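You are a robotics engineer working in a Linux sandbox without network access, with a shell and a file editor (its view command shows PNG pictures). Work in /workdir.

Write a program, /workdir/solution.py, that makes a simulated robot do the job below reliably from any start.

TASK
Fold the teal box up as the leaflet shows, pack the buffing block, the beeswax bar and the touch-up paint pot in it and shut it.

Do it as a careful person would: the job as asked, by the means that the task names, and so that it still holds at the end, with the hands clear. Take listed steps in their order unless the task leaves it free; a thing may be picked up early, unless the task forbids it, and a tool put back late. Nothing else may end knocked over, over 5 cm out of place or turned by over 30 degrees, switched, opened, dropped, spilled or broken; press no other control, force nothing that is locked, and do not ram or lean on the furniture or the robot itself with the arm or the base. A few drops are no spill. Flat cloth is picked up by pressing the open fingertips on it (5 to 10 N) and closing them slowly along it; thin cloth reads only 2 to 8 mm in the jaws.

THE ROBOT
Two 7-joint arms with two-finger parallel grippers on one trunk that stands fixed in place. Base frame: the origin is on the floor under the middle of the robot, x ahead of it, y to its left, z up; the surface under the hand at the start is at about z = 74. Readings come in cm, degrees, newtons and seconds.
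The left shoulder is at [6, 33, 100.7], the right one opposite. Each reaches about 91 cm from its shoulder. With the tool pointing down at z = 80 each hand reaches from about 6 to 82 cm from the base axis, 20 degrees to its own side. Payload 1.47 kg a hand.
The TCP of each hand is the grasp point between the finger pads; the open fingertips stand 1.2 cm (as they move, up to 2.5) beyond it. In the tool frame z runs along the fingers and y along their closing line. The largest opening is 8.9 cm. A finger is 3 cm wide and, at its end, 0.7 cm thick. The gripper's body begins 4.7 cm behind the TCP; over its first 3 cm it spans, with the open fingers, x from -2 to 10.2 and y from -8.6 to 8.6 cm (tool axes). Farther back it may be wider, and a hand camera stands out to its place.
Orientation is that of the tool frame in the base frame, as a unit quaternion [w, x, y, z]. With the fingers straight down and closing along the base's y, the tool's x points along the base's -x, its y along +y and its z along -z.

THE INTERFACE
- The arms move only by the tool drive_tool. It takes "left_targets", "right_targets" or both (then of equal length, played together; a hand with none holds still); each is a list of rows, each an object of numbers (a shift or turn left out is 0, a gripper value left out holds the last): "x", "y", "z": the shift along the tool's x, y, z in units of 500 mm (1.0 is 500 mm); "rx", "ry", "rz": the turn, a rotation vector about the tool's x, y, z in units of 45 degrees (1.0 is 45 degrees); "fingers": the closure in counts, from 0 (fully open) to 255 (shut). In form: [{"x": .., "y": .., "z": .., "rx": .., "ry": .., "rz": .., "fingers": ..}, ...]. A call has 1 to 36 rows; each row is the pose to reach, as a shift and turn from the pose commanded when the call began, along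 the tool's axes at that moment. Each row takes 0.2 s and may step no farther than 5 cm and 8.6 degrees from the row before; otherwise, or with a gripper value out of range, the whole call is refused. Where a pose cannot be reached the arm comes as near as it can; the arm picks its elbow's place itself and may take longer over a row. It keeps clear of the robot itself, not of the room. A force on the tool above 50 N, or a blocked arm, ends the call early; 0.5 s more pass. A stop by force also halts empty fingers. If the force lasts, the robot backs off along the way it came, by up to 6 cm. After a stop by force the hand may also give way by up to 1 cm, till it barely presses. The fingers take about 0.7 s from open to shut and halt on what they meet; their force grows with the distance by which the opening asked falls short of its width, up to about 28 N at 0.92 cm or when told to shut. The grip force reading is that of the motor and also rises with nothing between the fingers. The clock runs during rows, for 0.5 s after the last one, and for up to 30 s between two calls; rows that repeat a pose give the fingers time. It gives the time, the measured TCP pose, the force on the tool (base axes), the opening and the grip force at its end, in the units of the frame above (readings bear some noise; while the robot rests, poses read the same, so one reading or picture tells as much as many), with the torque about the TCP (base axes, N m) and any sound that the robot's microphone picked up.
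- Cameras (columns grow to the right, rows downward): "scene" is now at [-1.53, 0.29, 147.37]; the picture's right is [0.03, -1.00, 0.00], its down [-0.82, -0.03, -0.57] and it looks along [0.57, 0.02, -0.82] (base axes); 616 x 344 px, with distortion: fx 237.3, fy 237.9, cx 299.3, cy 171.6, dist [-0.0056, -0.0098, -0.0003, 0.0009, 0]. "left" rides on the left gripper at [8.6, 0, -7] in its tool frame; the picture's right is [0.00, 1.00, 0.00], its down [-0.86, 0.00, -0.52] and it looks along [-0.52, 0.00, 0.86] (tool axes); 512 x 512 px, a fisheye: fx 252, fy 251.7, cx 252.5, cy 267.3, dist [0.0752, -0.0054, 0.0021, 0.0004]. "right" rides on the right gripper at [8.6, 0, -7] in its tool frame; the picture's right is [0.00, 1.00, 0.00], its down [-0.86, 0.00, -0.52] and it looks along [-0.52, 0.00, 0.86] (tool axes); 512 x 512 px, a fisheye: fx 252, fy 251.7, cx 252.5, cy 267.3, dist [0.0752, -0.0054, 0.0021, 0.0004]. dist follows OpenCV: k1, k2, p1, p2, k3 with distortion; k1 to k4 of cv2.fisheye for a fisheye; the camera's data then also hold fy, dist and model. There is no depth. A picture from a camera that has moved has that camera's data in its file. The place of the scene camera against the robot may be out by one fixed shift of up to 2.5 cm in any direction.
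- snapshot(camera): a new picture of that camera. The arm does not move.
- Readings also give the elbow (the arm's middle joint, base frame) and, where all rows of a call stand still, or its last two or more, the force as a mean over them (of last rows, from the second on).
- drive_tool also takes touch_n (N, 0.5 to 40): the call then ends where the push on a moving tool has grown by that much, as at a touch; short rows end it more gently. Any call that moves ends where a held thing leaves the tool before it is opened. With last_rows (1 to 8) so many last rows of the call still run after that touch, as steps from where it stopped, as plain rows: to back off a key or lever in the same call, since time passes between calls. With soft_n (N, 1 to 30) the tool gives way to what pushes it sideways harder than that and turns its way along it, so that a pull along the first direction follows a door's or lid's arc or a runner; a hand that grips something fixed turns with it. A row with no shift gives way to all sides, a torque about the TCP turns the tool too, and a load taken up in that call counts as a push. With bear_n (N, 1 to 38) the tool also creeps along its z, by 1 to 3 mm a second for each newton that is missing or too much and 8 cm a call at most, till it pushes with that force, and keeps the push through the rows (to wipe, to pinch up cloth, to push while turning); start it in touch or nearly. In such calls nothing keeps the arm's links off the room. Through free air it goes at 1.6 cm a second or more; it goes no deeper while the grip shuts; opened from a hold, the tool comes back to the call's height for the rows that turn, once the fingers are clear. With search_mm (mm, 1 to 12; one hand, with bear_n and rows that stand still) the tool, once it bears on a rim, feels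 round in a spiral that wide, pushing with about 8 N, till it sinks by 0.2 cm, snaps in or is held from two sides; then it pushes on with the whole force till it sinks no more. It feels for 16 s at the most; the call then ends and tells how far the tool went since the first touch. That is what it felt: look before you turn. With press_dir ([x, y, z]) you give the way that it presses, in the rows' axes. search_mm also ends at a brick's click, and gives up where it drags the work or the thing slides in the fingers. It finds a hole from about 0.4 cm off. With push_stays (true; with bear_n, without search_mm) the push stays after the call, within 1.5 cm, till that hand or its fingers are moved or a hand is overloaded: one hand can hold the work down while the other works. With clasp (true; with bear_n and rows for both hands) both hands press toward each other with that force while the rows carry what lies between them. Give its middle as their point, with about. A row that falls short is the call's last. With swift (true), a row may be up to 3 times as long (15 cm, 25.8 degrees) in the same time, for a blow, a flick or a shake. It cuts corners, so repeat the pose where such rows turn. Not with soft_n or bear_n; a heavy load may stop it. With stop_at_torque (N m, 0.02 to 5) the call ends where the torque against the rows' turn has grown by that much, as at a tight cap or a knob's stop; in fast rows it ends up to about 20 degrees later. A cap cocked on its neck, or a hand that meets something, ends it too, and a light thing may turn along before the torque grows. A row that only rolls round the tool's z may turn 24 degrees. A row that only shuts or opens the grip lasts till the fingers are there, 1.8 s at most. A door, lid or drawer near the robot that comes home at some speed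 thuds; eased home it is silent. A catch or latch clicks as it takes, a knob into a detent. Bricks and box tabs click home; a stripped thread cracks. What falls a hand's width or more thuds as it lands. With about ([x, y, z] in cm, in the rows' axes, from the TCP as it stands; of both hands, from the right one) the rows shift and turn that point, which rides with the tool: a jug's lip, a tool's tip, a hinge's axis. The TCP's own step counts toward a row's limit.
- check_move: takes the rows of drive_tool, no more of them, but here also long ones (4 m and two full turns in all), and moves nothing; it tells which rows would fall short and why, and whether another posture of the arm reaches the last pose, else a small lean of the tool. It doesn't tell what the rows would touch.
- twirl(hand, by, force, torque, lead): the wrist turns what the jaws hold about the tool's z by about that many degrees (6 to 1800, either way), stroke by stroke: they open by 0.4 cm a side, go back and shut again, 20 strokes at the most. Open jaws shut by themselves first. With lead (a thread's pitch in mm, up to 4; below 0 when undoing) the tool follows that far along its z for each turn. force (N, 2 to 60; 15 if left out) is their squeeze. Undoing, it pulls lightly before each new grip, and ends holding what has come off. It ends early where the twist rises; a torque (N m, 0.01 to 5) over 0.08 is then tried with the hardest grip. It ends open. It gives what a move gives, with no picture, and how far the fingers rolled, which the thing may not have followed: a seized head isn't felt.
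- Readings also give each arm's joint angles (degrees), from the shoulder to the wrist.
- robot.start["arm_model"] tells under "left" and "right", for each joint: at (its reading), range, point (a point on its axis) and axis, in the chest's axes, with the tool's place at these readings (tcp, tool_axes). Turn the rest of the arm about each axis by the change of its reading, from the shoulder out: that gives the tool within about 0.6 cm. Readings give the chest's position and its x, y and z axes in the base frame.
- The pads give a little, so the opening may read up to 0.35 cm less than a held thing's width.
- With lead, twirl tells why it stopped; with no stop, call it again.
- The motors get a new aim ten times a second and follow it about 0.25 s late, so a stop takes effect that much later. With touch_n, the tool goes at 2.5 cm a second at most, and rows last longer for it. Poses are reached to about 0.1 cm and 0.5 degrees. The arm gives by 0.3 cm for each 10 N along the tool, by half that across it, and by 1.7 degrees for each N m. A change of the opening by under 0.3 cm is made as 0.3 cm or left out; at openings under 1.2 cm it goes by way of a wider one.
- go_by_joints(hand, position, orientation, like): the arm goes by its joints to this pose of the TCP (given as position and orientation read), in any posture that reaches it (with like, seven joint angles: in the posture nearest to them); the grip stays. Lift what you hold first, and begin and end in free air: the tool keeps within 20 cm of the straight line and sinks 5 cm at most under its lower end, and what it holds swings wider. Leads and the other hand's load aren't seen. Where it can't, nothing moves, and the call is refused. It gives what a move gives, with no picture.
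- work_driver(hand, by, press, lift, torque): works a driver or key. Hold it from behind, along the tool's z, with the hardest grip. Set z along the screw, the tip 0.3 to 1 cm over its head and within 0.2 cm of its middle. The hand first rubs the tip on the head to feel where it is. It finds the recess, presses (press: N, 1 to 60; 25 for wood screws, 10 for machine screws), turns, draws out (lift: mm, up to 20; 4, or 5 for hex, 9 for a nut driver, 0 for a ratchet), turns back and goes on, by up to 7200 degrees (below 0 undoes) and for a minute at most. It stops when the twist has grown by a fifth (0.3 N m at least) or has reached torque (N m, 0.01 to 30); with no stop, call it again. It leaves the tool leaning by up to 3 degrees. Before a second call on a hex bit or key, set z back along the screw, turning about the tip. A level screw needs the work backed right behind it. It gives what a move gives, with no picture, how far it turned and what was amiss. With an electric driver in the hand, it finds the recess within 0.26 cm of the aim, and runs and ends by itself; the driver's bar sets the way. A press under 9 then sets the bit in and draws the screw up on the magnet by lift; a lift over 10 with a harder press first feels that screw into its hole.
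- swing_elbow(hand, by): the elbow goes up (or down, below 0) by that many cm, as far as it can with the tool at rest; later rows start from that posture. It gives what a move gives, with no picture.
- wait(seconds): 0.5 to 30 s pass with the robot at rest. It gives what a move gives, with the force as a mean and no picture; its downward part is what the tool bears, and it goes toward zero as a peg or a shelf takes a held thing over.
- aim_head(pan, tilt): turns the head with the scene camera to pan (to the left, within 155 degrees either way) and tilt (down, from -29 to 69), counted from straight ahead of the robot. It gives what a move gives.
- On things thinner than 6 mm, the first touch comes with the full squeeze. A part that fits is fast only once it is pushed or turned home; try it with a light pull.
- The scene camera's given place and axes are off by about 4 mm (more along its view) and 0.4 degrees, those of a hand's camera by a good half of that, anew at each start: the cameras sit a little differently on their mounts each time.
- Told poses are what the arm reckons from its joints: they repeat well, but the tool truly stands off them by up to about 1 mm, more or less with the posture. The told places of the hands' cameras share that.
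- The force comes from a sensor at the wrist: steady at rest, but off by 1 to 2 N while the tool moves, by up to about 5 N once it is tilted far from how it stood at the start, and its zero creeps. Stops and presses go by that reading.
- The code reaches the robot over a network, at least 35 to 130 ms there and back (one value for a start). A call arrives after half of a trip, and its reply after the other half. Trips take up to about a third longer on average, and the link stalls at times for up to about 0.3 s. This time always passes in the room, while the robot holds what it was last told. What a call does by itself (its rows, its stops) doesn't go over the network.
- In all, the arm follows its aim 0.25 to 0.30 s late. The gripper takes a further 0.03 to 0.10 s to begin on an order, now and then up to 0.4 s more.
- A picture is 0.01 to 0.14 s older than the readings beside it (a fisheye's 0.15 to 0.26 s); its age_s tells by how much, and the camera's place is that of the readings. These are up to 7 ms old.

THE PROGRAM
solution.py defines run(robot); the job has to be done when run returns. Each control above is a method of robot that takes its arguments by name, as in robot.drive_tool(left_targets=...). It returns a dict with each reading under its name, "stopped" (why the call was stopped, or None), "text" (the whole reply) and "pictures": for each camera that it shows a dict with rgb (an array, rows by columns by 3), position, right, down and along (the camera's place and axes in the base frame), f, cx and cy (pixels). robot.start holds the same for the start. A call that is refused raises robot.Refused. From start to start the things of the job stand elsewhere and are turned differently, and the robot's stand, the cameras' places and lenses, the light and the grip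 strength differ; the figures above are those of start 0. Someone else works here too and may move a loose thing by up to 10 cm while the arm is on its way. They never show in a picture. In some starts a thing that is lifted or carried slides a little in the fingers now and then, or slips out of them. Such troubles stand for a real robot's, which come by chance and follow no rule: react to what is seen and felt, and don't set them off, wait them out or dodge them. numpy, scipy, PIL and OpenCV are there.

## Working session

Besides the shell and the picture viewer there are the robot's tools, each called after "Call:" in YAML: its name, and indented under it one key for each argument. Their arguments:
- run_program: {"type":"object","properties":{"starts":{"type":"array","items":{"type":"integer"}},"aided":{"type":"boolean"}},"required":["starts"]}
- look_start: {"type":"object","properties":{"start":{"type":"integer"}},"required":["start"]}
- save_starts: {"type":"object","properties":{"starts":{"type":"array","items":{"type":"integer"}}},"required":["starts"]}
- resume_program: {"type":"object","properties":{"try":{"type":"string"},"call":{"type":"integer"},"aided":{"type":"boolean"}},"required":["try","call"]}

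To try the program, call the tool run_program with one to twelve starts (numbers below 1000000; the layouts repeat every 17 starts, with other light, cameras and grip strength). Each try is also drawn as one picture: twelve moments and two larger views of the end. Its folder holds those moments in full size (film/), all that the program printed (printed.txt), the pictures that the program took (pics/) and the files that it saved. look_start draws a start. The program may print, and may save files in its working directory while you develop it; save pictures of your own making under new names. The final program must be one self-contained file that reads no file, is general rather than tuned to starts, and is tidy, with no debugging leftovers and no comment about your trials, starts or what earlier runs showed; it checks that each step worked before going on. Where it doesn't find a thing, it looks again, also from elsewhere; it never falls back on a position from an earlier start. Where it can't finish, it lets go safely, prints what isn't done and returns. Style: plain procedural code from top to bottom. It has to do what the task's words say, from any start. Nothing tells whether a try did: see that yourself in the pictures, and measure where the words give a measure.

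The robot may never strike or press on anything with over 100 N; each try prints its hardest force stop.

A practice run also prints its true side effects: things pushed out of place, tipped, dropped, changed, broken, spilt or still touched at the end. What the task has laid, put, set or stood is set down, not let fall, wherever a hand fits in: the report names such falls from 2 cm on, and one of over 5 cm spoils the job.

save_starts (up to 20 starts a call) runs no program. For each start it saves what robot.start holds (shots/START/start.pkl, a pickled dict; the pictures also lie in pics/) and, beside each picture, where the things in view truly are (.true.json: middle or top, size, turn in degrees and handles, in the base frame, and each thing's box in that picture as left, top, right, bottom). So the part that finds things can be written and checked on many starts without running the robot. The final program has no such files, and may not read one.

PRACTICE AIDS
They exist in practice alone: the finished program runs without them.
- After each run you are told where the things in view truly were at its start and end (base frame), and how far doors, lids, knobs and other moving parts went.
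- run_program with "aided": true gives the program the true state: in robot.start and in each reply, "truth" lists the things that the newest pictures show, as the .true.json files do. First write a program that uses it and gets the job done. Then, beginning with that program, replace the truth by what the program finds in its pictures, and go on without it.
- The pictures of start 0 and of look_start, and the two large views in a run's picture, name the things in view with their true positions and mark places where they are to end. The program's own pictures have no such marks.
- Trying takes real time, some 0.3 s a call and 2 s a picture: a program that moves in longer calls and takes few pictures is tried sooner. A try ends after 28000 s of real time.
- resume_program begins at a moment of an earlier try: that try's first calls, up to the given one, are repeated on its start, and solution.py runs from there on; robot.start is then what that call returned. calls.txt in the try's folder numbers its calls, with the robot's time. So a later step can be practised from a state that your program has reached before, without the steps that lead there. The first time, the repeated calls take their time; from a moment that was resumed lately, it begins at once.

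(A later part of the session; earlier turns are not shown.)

```bash
cd /workdir && ls && wc -l src/* dev/*
```

```text
dev
pics
runs
shots
solution.py
src
start0
   77 src/a_head.py
  115 src/b_move.py
   34 src/c_goods.py
   72 src/c_look.py
  185 src/c_see.py
   89 src/d_place.py
   16 dev/cam.py
   53 dev/e.py
   16 dev/e_pinch.py
   27 dev/e_shut.py
   35 dev/kin.py
    2 dev/last.sh
   31 dev/lib0.py
  130 dev/lib1.py
    2 dev/mk.sh
   13 dev/mont.py
   76 dev/st.py
   52 dev/st2.py
   40 dev/st3.py
   11 dev/t_box.py
   17 dev/t_goods.py
   17 dev/top.py
 1110 total
```

```bash
cd /workdir && cat src/a_head.py src/b_move.py
```

```text
"""Fold the teal mailer box, pack the three goods in it and shut it.

Lengths are in cm and angles in degrees. The box frame has its origin on the table
under the middle of the box's base, x along the front wall to the right and y toward the lid.
"""
import re

import cv2
import numpy as np
from scipy.optimize import least_squares
from scipy.spatial.transform import Rotation

HANDS = ('left', 'right')
SIDE = {'left': -1, 'right': 1}
OTHER = {'left': 'right', 'right': 'left'}
CARD = 0.3

# The right half of the flat blank: parent panel, a point of the crease, the way outward, outline.
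HALF_BLANK = {
    'base': (None, (0, 0), (0, 1), [(8.65, -7.4), (8.65, 7.4)]),
    'front wall': ('base', (0, -7.4), (0, -1), [(8.65, -12.2), (8.65, -7.4)]),
    'wall top': ('front wall', (0, -12.2), (0, -1), [(8.2, -12.87), (8.2, -12.2)]),
    'inner wall': ('wall top', (0, -12.87), (0, -1), [(8.2, -17.5), (8.2, -12.87)]),
    'back wall': ('base', (0, 7.4), (0, 1), [(8.65, 7.4), (8.65, 12.2)]),
    'lid': ('back wall', (0, 12.2), (0, 1), [(8.2, 12.2), (8.2, 26.05)]),
    'flap': ('lid', (0, 26.05), (0, 1), [(7.7, 26.05), (6.6, 30)]),
    '* side': ('base', (8.65, 0), (1, 0), [(8.65, -7.07), (13.45, -7.07), (13.45, 7.07), (8.65, 7.07)]),
    '* front ear': ('* side', (0, -7.07), (0, -1),
                    [(8.9, -12.95), (12.4, -12.95), (13.3, -11.5), (13.3, -7.07), (8.9, -7.07)]),
    '* back ear': ('* side', (0, 7.07), (0, 1), [(8.9, 7.07), (13.3, 7.07), (13.3, 11), (12.4, 12.5), (8.9, 12.5)]),
    '* wing': ('lid', (8.2, 0), (1, 0),
               [(8.2, 12.45), (9, 12.8), (10.3, 13.9), (11.4, 15.3), (12.2, 16.9), (12.2, 23.7), (8.2, 25.3)]),
}

# Length, width and height of each good, and its place in the box.
GOODS = {
    'buffing block': (6.8, 4.2, 2.0, (-3.2, 2.4)),
    'touch-up paint pot': (4.2, 4.2, 2.5, (4.0, 2.4)),
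    'beeswax bar': (7.0, 3.2, 2.0, (1.2, -2.7)),
}

# What the program knows: the robot's last reply, the poses commanded, the box and its creases.
now = {}


class Trouble(Exception):
    """A step did not work."""


def cos(degrees):
    return np.cos(np.radians(degrees))


def sin(degrees):
    return np.sin(np.radians(degrees))


def wrap(degrees, period=360):
    return (degrees + period / 2) % period - period / 2


def turn(vector):
    """Rotation matrix of a rotation vector in degrees."""
    return Rotation.from_rotvec(vector, degrees=True).as_matrix()


def to_base(points, place=None):
    """Points of the box frame in the base frame; place is the box's x, y and yaw."""
    x, y, yaw = now['box'] if place is None else place
    return np.asarray(points, float) @ turn([0, 0, yaw]).T + [x, y, now['table']]


def to_box(points):
    x, y, yaw = now['box']
    return (np.asarray(points, float) - [x, y, now['table']]) @ turn([0, 0, yaw])


# ---------------------------------------------------------------- moving
# A pose is [x, y, z, heading, lean x, lean y, gap] in the base frame: the place of the TCP, the way the
# camera sticks out, how far the hand leans over from upright, and the opening of the fingers.

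def attitude(pose):
    return turn([-pose[5], pose[4], 0]) @ turn([0, 0, pose[3]]) @ np.diag([1, -1, -1])


def measured(hand):
    reply = now['reply']
    rotation = Rotation.from_quat(np.roll(reply[hand + '_orientation'], -1)).as_matrix()
    up = -rotation[:, 2]
    level = np.hypot(up[0], up[1]) + 1e-9
    lean = up[:2] / level * np.degrees(np.arctan2(level, up[2]))
    ahead = turn([lean[1], -lean[0], 0]) @ rotation[:, 0]
    heading = np.degrees(np.arctan2(ahead[1], ahead[0]))
    return np.array([*reply[hand + '_position'], heading, *lean, now['gap'][hand]])


def finger_reach(gap):
    """How far the fingertips stand beyond the TCP."""
    return np.sqrt(30.25 - (gap / 2 - 0.8) ** 2) - 2.941


def tip(x, y, z, heading, lean=(0, 0), gap=0.0, spot=(0, 0), place=None):
    """The pose that puts the fingertips, or a spot beside their middle, on a point of the box frame."""
    yaw = (now['box'] if place is None else place)[2]
    pose = np.array([0, 0, 0, wrap(heading + yaw), *(turn([0, 0, yaw])[:2, :2] @ lean), gap])
    pose[:3] = to_base([x, y, z], place) - attitude(pose) @ [*spot, finger_reach(gap)]
    return pose


def felt_tip(hand):
    """Where the fingertips are, in the box frame."""
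    pose = measured(hand)
    return to_box(pose[:3] + attitude(pose)[:, 2] * finger_reach(opening(hand)))


def felt_force(hand):
    return np.array(now['reply'][hand + '_wrist_force']) @ turn([0, 0, now['box'][2]])


def opening(hand):
    return now['reply'][hand + '_opening']


def shifted(hand, x=0.0, y=0.0, z=0.0, gap=None):
    """The commanded pose, shifted along the box's axes."""
    pose = now['pose'][hand].copy()
    pose[:3] += turn([0, 0, now['box'][2]]) @ [x, y, z]
    pose[6] = pose[6] if gap is None else gap
    return pose


def row(start, pose):
    axes = attitude(start)
    shift = (pose[:3] - start[:3]) @ axes / 50
    twist = Rotation.from_matrix(axes.T @ attitude(pose)).as_rotvec(degrees=True) / 45
    values = [*shift, *twist, np.clip(255 * (1 - pose[6] / 8.87), 0, 255)]
    return dict(zip(('x', 'y', 'z', 'rx', 'ry', 'rz', 'fingers'), map(float, values)))


def move(paths, step=4.0, **options):
    """Take one hand or both through their lists of poses, by at most step cm a row.
    Tells whether they got to the end: a touch that was asked for, or a thing leaving the fingers, ends it."""
    rows = {hand: [] for hand in paths}
    for poses in zip(*paths.values()):
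        starts = [(rows[hand] or [now['pose'][hand]])[-1] for hand in paths]
        count = max(max(np.linalg.norm(way[:3]) / step, (abs(way[3]) + np.linalg.norm(way[4:6])) / 8, 1)
                    for way in np.subtract(poses, starts))
        for hand, start, pose in zip(paths, starts, poses):
            rows[hand] += list(np.linspace([*start[:6], pose[6]], pose, int(np.ceil(count)) + 1)[1:])
    while any(rows.values()):
        targets = {hand + '_targets': [row(now['pose'][hand], pose) for pose in rows[hand][:36]] for hand in paths}
        reply = now['reply'] = now['robot'].drive_tool(**targets, **options)
        for hand in paths:
            now['pose'][hand] = rows[hand][:36][-1]
            now['gap'][hand] = now['pose'][hand][6]
            del rows[hand][:36]
        if 'out of reach' in reply['text']:
            now['pose'].update({hand: measured(hand) for hand in paths})
            raise Trouble('a pose is out of reach')
        if reply['stopped']:
            now['pose'] = {hand: measured(hand) for hand in HANDS}
            if 'left the tool' in reply['text'] or 'touch_n' in options:
                return False
            raise Trouble('a hand met something')
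    return True


def pause(seconds):
    now['reply'] = now['robot'].wait(seconds=seconds)


def take_posture(hand, pose):
    """Go to a pose by the joints, with the elbow up and the wrist far from its limits."""
    swing = SIDE[hand] * np.degrees(np.arctan2(pose[1] + 33 * SIDE[hand], pose[0] - 6))
    now['reply'] = now['robot'].go_by_joints(
        hand=hand, position=pose[:3].tolist(),
        orientation=np.roll(Rotation.from_matrix(attitude(pose)).as_quat(), 1).tolist(),
        like=[float(swing), 5, 0, 110, 0, 65, float(swing - SIDE[hand] * pose[3])])
    now['pose'][hand] = measured(hand)


def raise_hands(height):
    """Let go of what the fingers hold, and lift the fingertips straight up to at least that height."""
    holding = [hand for hand in HANDS if opening(hand) > now['gap'][hand] + 0.15]
    if holding:
        move({hand: [shifted(hand, gap=min(opening(hand) + 2.5, 8.87))] for hand in holding})
    for _ in range(3):
        low = [hand for hand in HANDS if felt_tip(hand)[2] < height - 1]
        if low:
            move({hand: [shifted(hand, z=height - felt_tip(hand)[2])] for hand in low}, step=3)
```

```bash
cd /workdir && cat src/c_see.py src/c_look.py
```

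```text
# ---------------------------------------------------------------- seeing

def blank_panels():
    """All panels: parent, crease point, crease axis, points round the outline and their outward normals."""
    panels = {}
    for name, (parent, crease, outward, outline) in HALF_BLANK.items():
        for hand in HANDS if '*' in name else ['right']:
            mirror = np.array([SIDE[hand], 1, 0])
            corners = np.array([(x, y, 0) for x, y in outline])
            if '*' not in name:
                corners = np.vstack([corners, corners[::-1] * [-1, 1, 0]])
            points, normals = [], []
            for a, b in zip(corners, np.roll(corners, -1, axis=0)):
                length = np.linalg.norm(b - a)
                for k, share in enumerate(np.linspace(0, 1, int(length / 0.8) + 2, endpoint=False)):
                    points.append(a + share * (b - a))
                    normals.append(np.cross(b - a, [0, 0, 1]) / length * (k > 0))
            panels[name.replace('*', hand)] = (
                parent and parent.replace('*', hand), np.array([*crease, 0]) * mirror,
                np.cross(np.array([*outward, 0]) * mirror, [0, 0, 1]), points * mirror, normals * mirror)
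    return panels


PANELS = blank_panels()


def folded_panels(place, folds):
    """Each panel's rotation and shift from the flat blank into the base frame."""
    frames = {None: (turn([0, 0, place[2]]), to_base([0, 0, CARD / 2], place))}
    for name, (parent, crease, axis, _, _) in PANELS.items():
        rotation, shift = frames[parent]
        if folds[name]:
            bend = turn(axis * folds[name])
            rotation, shift = rotation @ bend, shift + rotation @ (crease - bend @ crease)
        frames[name] = rotation, shift
    return frames


def make_view(hand, picture):
    """A hand camera's picture, balanced on the gripper's white body, with its teal and its wood marked."""
    rgb = cv2.GaussianBlur(picture['rgb'].astype(np.float32), (0, 0), 0.8)
    white = np.median(rgb[-45:-15, 190:320].reshape(-1, 3), axis=0)
    rgb *= white.mean() / white
    cyan = (rgb[..., 1] + rgb[..., 2]) / 2 - rgb[..., 0]
    hue = cyan / (rgb.sum(axis=2) + 30)
    return dict(picture, hand=hand, rgb=rgb, cyan=cyan, teal=hue > 0.08, wood=hue < -0.04)


def camera(view, mounts=None):
    """The camera's place and its axes (as columns), corrected for how it sits on its mount."""
    mount = (mounts or now['mounts'])[view['hand']]
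    axes = np.column_stack([view['right'], view['down'], view['along']])
    return view['position'] + axes @ mount[:3], axes @ turn(mount[3:])


def project(view, points, mounts=None):
    place, axes = camera(view, mounts)
    seen = (points - place) @ axes
    radius = np.hypot(seen[..., 0], seen[..., 1]) + 1e-9
    angle = np.arctan2(radius, seen[..., 2])
    angle *= np.polyval([*view['dist'][3::-1], 1], angle ** 2)
    return seen[..., :2] * (angle / radius)[..., None] * [view['f'], view['fy']] + [view['cx'], view['cy']]


def sample(image, pixels):
    pixels = pixels.astype(np.float32)
    return cv2.remap(image.astype(np.float32), pixels[..., 0], pixels[..., 1], cv2.INTER_LINEAR)


def faces(view, frames):
    """The outline of the face that each panel shows to the camera."""
    outlines = []
    for name, panel in PANELS.items():
        rotation, shift = frames[name]
        facing = np.sign((view['position'] - shift) @ rotation[:, 2])
        outlines.append((panel[3] + [0, 0, facing * CARD / 2]) @ rotation.T + shift)
    return outlines


def silhouette(view, frames):
    mask = np.zeros(view['teal'].shape, np.uint8)
    outlines = faces(view, frames)
    pixels = np.round(project(view, np.vstack(outlines)) * 8).astype(np.int32)
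    for polygon in np.split(pixels, np.cumsum([len(outline) for outline in outlines])[:-1]):
        cv2.fillPoly(mask, [polygon], 1, shift=3)
    return mask > 0


def agreement(views, place, folds):
    """Teal pixels less wood pixels that the box would cover."""
    frames = folded_panels(place, folds)
    masks = [silhouette(view, frames) for view in views]
    return sum(np.count_nonzero(mask & view['teal']) - np.count_nonzero(mask & view['wood'])
               for mask, view in zip(masks, views))


def climb(views, place):
    """Shift and turn the box from a rough place until it covers the most teal."""
    best = agreement(views, place, now['folds'])
    for step in (3, 1.5, 0.7):
        moved = True
        while moved:
            moved = False
            for change in np.vstack([np.diag([1, 1, 4]), np.diag([-1, -1, -4])]) * step:
                score = agreement(views, place + change, now['folds'])
                if score > best:
                    best, place, moved = score, place + change, True
    return best, place


def table_map(view, image, height=0.0):
    """An image laid onto a level plane, in half-centimetre cells, and the cells' x and y."""
    x, y = np.meshgrid(np.arange(10, 100, 0.5), np.arange(-50, 70, 0.5), indexing='ij')
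    return sample(image, project(view, np.dstack([x, y, np.full_like(x, now['table'] + height)]))), x, y


def search_box(views):
    """Find the box anywhere on the table, starting from the largest teal patch."""
    teal = False
    for view in views:
        seen, x, y = table_map(view, view['teal'])
        teal = teal | (seen > 0.5)
    count, labels, stats, _ = cv2.connectedComponentsWithStats(teal.astype(np.uint8))
    if count < 2 or stats[1:, cv2.CC_STAT_AREA].max() < 500:
        raise Trouble('the box is not in view')
    patch = labels == 1 + stats[1:, cv2.CC_STAT_AREA].argmax()
    places = [np.array([x[patch].mean() + 5 * sin(yaw), y[patch].mean() - 5 * cos(yaw), yaw])
              for yaw in range(-180, 180, 20)]
    places.sort(key=lambda place: -agreement(views, place, now['folds']))
    now['box'] = max((climb(views, place) for place in places[:5]), key=lambda found: found[0])[1]


def match_edges(view, reach):
    """For the model's silhouette points: which lie near a teal-to-wood edge, that edge's pixels and normals,
    and the share of the points in sight that found one."""
    frames = folded_panels(now['box'], now['folds'])
    points = np.vstack(faces(view, frames))
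    outward = np.vstack([panel[4] @ frames[name][0].T for name, panel in PANELS.items()])
    along = np.vstack([np.cross([0, 0, 1], panel[4]) @ frames[name][0].T for name, panel in PANELS.items()])
    pixels = project(view, points)
    normals = (project(view, points + 0.1 * along) - pixels)[:, ::-1] * [1, -1]
    normals *= np.sign(np.sum(normals * (project(view, points + 0.1 * outward) - pixels), axis=1))[:, None]
    normals /= np.linalg.norm(normals, axis=1)[:, None] + 1e-9
    offsets = np.arange(-reach - 3, reach + 3.1, 0.5)
    lines = pixels[:, None] + normals[:, None] * offsets[:, None]
    covered, teal, wood, cyan = (sample(image, lines) for image in
                                 (silhouette(view, frames), view['teal'], view['wood'], view['cyan']))
    middle = len(offsets) // 2
    on_rim = (covered[:, middle + 5:middle + 14].max(axis=1) < 0.5) & (covered[:, middle - 5] > 0.5)
    step = (cyan[:, 3:-9] - cyan[:, 9:-3]) * (teal[:, :-12] > 0.5) * (wood[:, 12:] > 0.5)
    weight = np.maximum(step - 0.7 * step.max(axis=1)[:, None], 0) * (
        np.abs(np.arange(step.shape[1]) - step.argmax(axis=1)[:, None]) < 5)
    found = on_rim & (step.max(axis=1) > 0)
    in_sight = on_rim & ((wood[:, middle - 5] > 0.5) | (teal[:, middle + 5] > 0.5) | found)
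    offset = (weight[found] @ offsets[6:-6]) / weight[found].sum(axis=1)
    return found, pixels[found] + normals[found] * offset[:, None], normals[found], in_sight


def fit_box(views, loose=(), mounts=False):
    """Fit the box's place, the loose creases and, if asked, the cameras' mounts to the edges seen.
    Gives the share of the outline in sight that fits."""
    first = np.concatenate([now['box'], [now['folds'][name] for name in loose],
                            *(now['mounts'][hand] for hand in HANDS if mounts)])
    spread = np.array([2, 2, 8] + [8] * len(loose) + [0.05, 0.05, 0.05, 0.06, 0.06, 0.06] * 2 * mounts)

    def unpack(values):
        return (values[:3], dict(now['folds'], **dict(zip(loose, values[3:]))),
                dict(zip(HANDS, values[-12:].reshape(2, 6))) if mounts else now['mounts'])

    def errors(values):
        place, folds, mounted = unpack(values)
        frames = folded_panels(place, folds)
        return np.concatenate([(values - first) / spread * 0.5] + [
            np.sum((project(view, np.vstack(faces(view, frames))[found], mounted) - pixels) * normals, axis=1)
            for view, (found, pixels, normals, _) in zip(views, matches)])

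    values = first
    for reach in (14, 8, 4, 4):
        matches = [match_edges(view, reach) for view in views]
        values = least_squares(errors, values, loss='soft_l1', f_scale=reach / 6, x_scale=spread, max_nfev=8).x
        now['box'], now['folds'], now['mounts'] = unpack(values)
    fitting = np.count_nonzero(np.abs(errors(values)[len(values):]) < 2.5)
    return fitting / max(sum(match[3].sum() for match in matches), 40)


def take_view(hand):
    return make_view(hand, now['robot'].snapshot(camera=hand)['pictures'][hand])


def views_from(poses):
    move({hand: [pose] for hand, pose in poses.items()})
    pause(0.5)
    return [take_view(hand) for hand in poses]


def beside_box(y, height):
    """Poses from which both cameras see the whole box."""
    return {hand: tip(15 * SIDE[hand], y, height, 90 - 90 * SIDE[hand], (12 * SIDE[hand], 0)) for hand in HANDS}


def over_table(x=43):
    """Poses from which both cameras see the whole table."""
    z = now['table'] + 34
    return {'left': np.array([x, 26, z, 90, 0, 14, 0]), 'right': np.array([x, -16, z, -90, 0, -10, 0])}


def scan_creases(views, names):
    """Set each of these creases to the angle at which the box covers the most teal and the least wood."""
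    for name in names:
        angles = np.arange(0, 121, 6)
        scores = [agreement(views, now['box'], dict(now['folds'], **{name: angle})) for angle in angles]
        now['folds'][name] = angles[np.argmax(scores - 2 * np.abs(angles - now['folds'][name]))]


def find_flat_blank():
    """Look at the table from above, from several places if need be, until the flat blank is found."""
    raise_hands(12)
    for x in (43, 33, 53):
        views = views_from(over_table(x))
        try:
            search_box(views)
        except Trouble:
            continue
        if fit_box(views) > 0.6:
            return views
    raise Trouble('the flat box is not to be seen')


def look(unknown=(), loose=(), y=4, height=15):
    """Measure the box's place and the angles of some creases: unknown ones, and loose ones known roughly."""
    raise_hands(height - 3)
    expected = dict(now['folds'])
    for attempt, (shift, rise) in enumerate(((0, 0), (-6, 8), (5, 14))):
        views = views_from(beside_box(y + shift, height + rise))
        now['folds'] = dict(expected)
        if attempt:
            search_box(views)
        for _ in range(2):
            now['box'] = climb(views, now['box'])[1]
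            scan_creases(views, unknown)
            share = fit_box(views, [*unknown, *loose])
        if share > 0.7:
            return views
    raise Trouble('the box does not look as it should')


def calibrate():
    """Find how the hand cameras sit on their mounts, from views of the flat blank with the wrists turned."""
    views = look()
    views += views_from({hand: tip(12 * SIDE[hand], 5, 17, 90, (10 * SIDE[hand], 0)) for hand in HANDS})
    views += views_from({hand: tip(16 * SIDE[hand], 4, 15, 90 + 90 * SIDE[hand], (25 * SIDE[hand], 0))
                         for hand in HANDS})
    before = now['mounts']
    if fit_box(views, mounts=True) < 0.85:
        now['mounts'] = before
```

```bash
cd /workdir && cat src/c_goods.py src/d_place.py
```

```text
def good_score(view, name, centre, size, cell, angles, height):
    """The best place for a good's top within size cm of centre: score, x, y and the way of its long side.
    The score is how much brighter than its surroundings the top is, all round."""
    length, width, _, _ = GOODS[name]
    span = np.arange(-size - 5, size + 5, cell)
    x, y = np.meshgrid(centre[0] + span, centre[1] + span, indexing='ij')
    pixels = project(view, np.dstack([x, y, np.full_like(x, now['table'] + height)]))
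    rgb = sample(view['rgb'], pixels)
    light = np.log(rgb[..., 0] + rgb[..., 1] + 20)
    yellow = (rgb[..., 0] - rgb[..., 2]) / (rgb.sum(axis=2) + 20)
    allowed = (np.hypot(x - centre[0], y - centre[1]) < size) & (pixels[..., 1] < 400)
    reach = np.arange(-int(5 / cell), int(5 / cell) + 1) * cell
    kx, ky = np.meshgrid(reach, reach, indexing='ij')
    best = (-1, 0, 0, 0)
    for angle in angles if length > width else [0]:
        u, v = kx * cos(angle) + ky * sin(angle), ky * cos(angle) - kx * sin(angle)
        if length > width:
            sides = [(s * u - length / 2, abs(v) < width / 2 - 0.2) for s in (-1, 1)]
            sides += [(s * v - width / 2, abs(u) < length / 2 - 0.2) for s in (-1, 1)]
        else:
            sides = [(np.hypot(u, v) - width / 2, part) for part in (u > abs(v), -u > abs(v), v > abs(u), -v > abs(u))]
        contrasts = []
        for outside, part in sides:
            inner, outer = (np.maximum(0.25 - abs(outside + shift), 0) * part for shift in (0.25, -0.25))
            contrasts.append(cv2.filter2D(light, -1, inner / inner.sum() - outer / outer.sum()))
        core = (abs(u) < length / 2 - 0.7) & (abs(v) < width / 2 - 0.7)
        is_white = cv2.filter2D(yellow, -1, core / core.sum()) < 0.065
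        score = (0.7 * np.min(contrasts, axis=0) + 0.3 * np.mean(contrasts, axis=0))
        score *= allowed & (is_white != (name == 'buffing block'))
        k = score.argmax()
        best = max(best, (score.flat[k], x.flat[k], y.flat[k], angle))
    return best


# ---------------------------------------------------------------- laying the blank straight

WORK_YAW = -82
MIDDLE = np.array([0, 6.25, 0])


def measure_room(views):
    """Find the table's front edge, the foot of the leaflet, and how far the goods and their board reach left."""
    table, paper = False, False
    for view in views:
        bright = view['rgb'].mean(axis=2)
        white = ~view['wood'] & ~view['teal'] & (bright > 0.85 * np.median(bright[view['wood']]))
        white[420:] = False
        seen, x, y = table_map(view, view['wood'] | view['teal'])
        table, paper = table | (seen > 0.5), paper | (table_map(view, white)[0] > 0.5)
    now['edge'] = x[np.argmax(table[:, (y[0] > -25) & (y[0] < 55)].mean(axis=1) > 0.7), 0]
    paper = (paper & (x > now['edge'] + 40) & (y > -30)).astype(np.uint8)
    paper = cv2.morphologyEx(paper, cv2.MORPH_CLOSE, np.ones((5, 5), np.uint8))
    count, labels, stats, _ = cv2.connectedComponentsWithStats(paper)
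    sheets = [k for k in range(1, count) if stats[k, cv2.CC_STAT_AREA] > 300]
    now['far'] = x[np.isin(labels, sheets)].min() if sheets else now['edge'] + 52
    now['right'] = max(now['goods'][name][1] for name in GOODS) + 8


def free_place(yaw):
    """Where the blank, turned so, lies clear of the leaflet and leaves a finger's room beside the board."""
    outline = (np.vstack([panel[3] for panel in PANELS.values()]) - MIDDLE) @ turn([0, 0, yaw]).T
    middle = [min(max(now['edge'] + 21, 49), now['far'] - 2.5 - outline[:, 0].max()),
              max(17, now['right'] + 4.5 - outline[:, 1].min()), 0]
    return np.array([*(middle - turn([0, 0, yaw]) @ MIDDLE)[:2], yaw])


def feel_table():
    """Touch the blank's base to make sure of the table's height."""
    move({'left': [tip(0, 0, 12, 90 - now['box'][2]), tip(0, 0, 2, 90 - now['box'][2])]})
    if move({'left': [shifted('left', z=-4)]}, step=0.3, touch_n=3):
        raise Trouble('the table is not where it should be')
    error = felt_tip('left')[2] - CARD
    if abs(error) > 0.25:
        now['table'] += error


def drag_blank(way):
    """Slide the blank with a light press of both hands. The fingers slip a little, so they go farther."""
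    def both(along, z):
        place = [*(now['box'][:2] + along * way), -90]
        return {hand: tip(7.5 * SIDE[hand], 0, z, 90 - 90 * SIDE[hand], place=place) for hand in HANDS}
    move({hand: [both(0, 12)[hand], both(0, 1)[hand]] for hand in HANDS})
    move({hand: [both(0, -0.08)[hand]] for hand in HANDS}, step=0.5)
    move({hand: [both(1.2, -0.08)[hand]] for hand in HANDS}, step=1.2)


def turn_blank():
    """Hold the blank lightly between two fingers on opposite edges and carry it toward its working place."""
    start, wanted = now['box'], wrap(WORK_YAW - now['box'][2])
    choices = [(abs(np.clip(slant + wanted, -50, 50) - slant), way, slant)
               for way in (0, 90, 180, 270) for slant in [wrap(start[2] + way + 90)] if abs(slant) <= 52]
    _, way, slant = max(choices)
    total = np.clip(slant + wanted, -50, 50) - slant
    half, middle = (23.75, MIDDLE) if way % 180 else (13.45, [0, 2, 0])
    away = start - free_place(start[2])

    def finger(hand, share, clearance, z):
        place = free_place(start[2] + share * total) + away * max(1 - 2 * share, 0)
        x, y, _ = middle + SIDE[hand] * (half + 1.45 + clearance) * np.array([cos(way), sin(way), 0])
        return tip(x, y, z, way + 90 + 90 * SIDE[hand], place=place)
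    move({hand: [finger(hand, 0, 1, z) for z in (12, 1)] for hand in HANDS})
    move({hand: [finger(hand, 0, 1, 0.02), finger(hand, 0, -0.22, 0.02)] for hand in HANDS}, step=0.4)
    move({hand: [finger(hand, share, -0.22, 0.02) for share in np.linspace(0.1, 1, 19)] for hand in HANDS}, step=1.5)
    move({hand: [finger(hand, 1, 1, z) for z in (0.02, 12)] for hand in HANDS}, step=2)


def lay_blank_straight():
    """Bring the blank, with its lid away from the robot, to where both hands can work on it."""
    for _ in range(10):
        way = (free_place(now['box'][2]) - now['box'])[:2]
        if abs(wrap(WORK_YAW - now['box'][2])) < 5 and np.abs(way).max() < 1.5:
            return
        try:
            if way[0] < -1.5 or way[1] > 1.5:
                drag_blank(np.array([min(way[0], 0), max(way[1], -0.5 * way[0], 0)]))
            else:
                turn_blank()
        except Trouble as trouble:
            print('moving the blank:', trouble)
        find_flat_blank()
    raise Trouble('the blank could not be laid straight')
```

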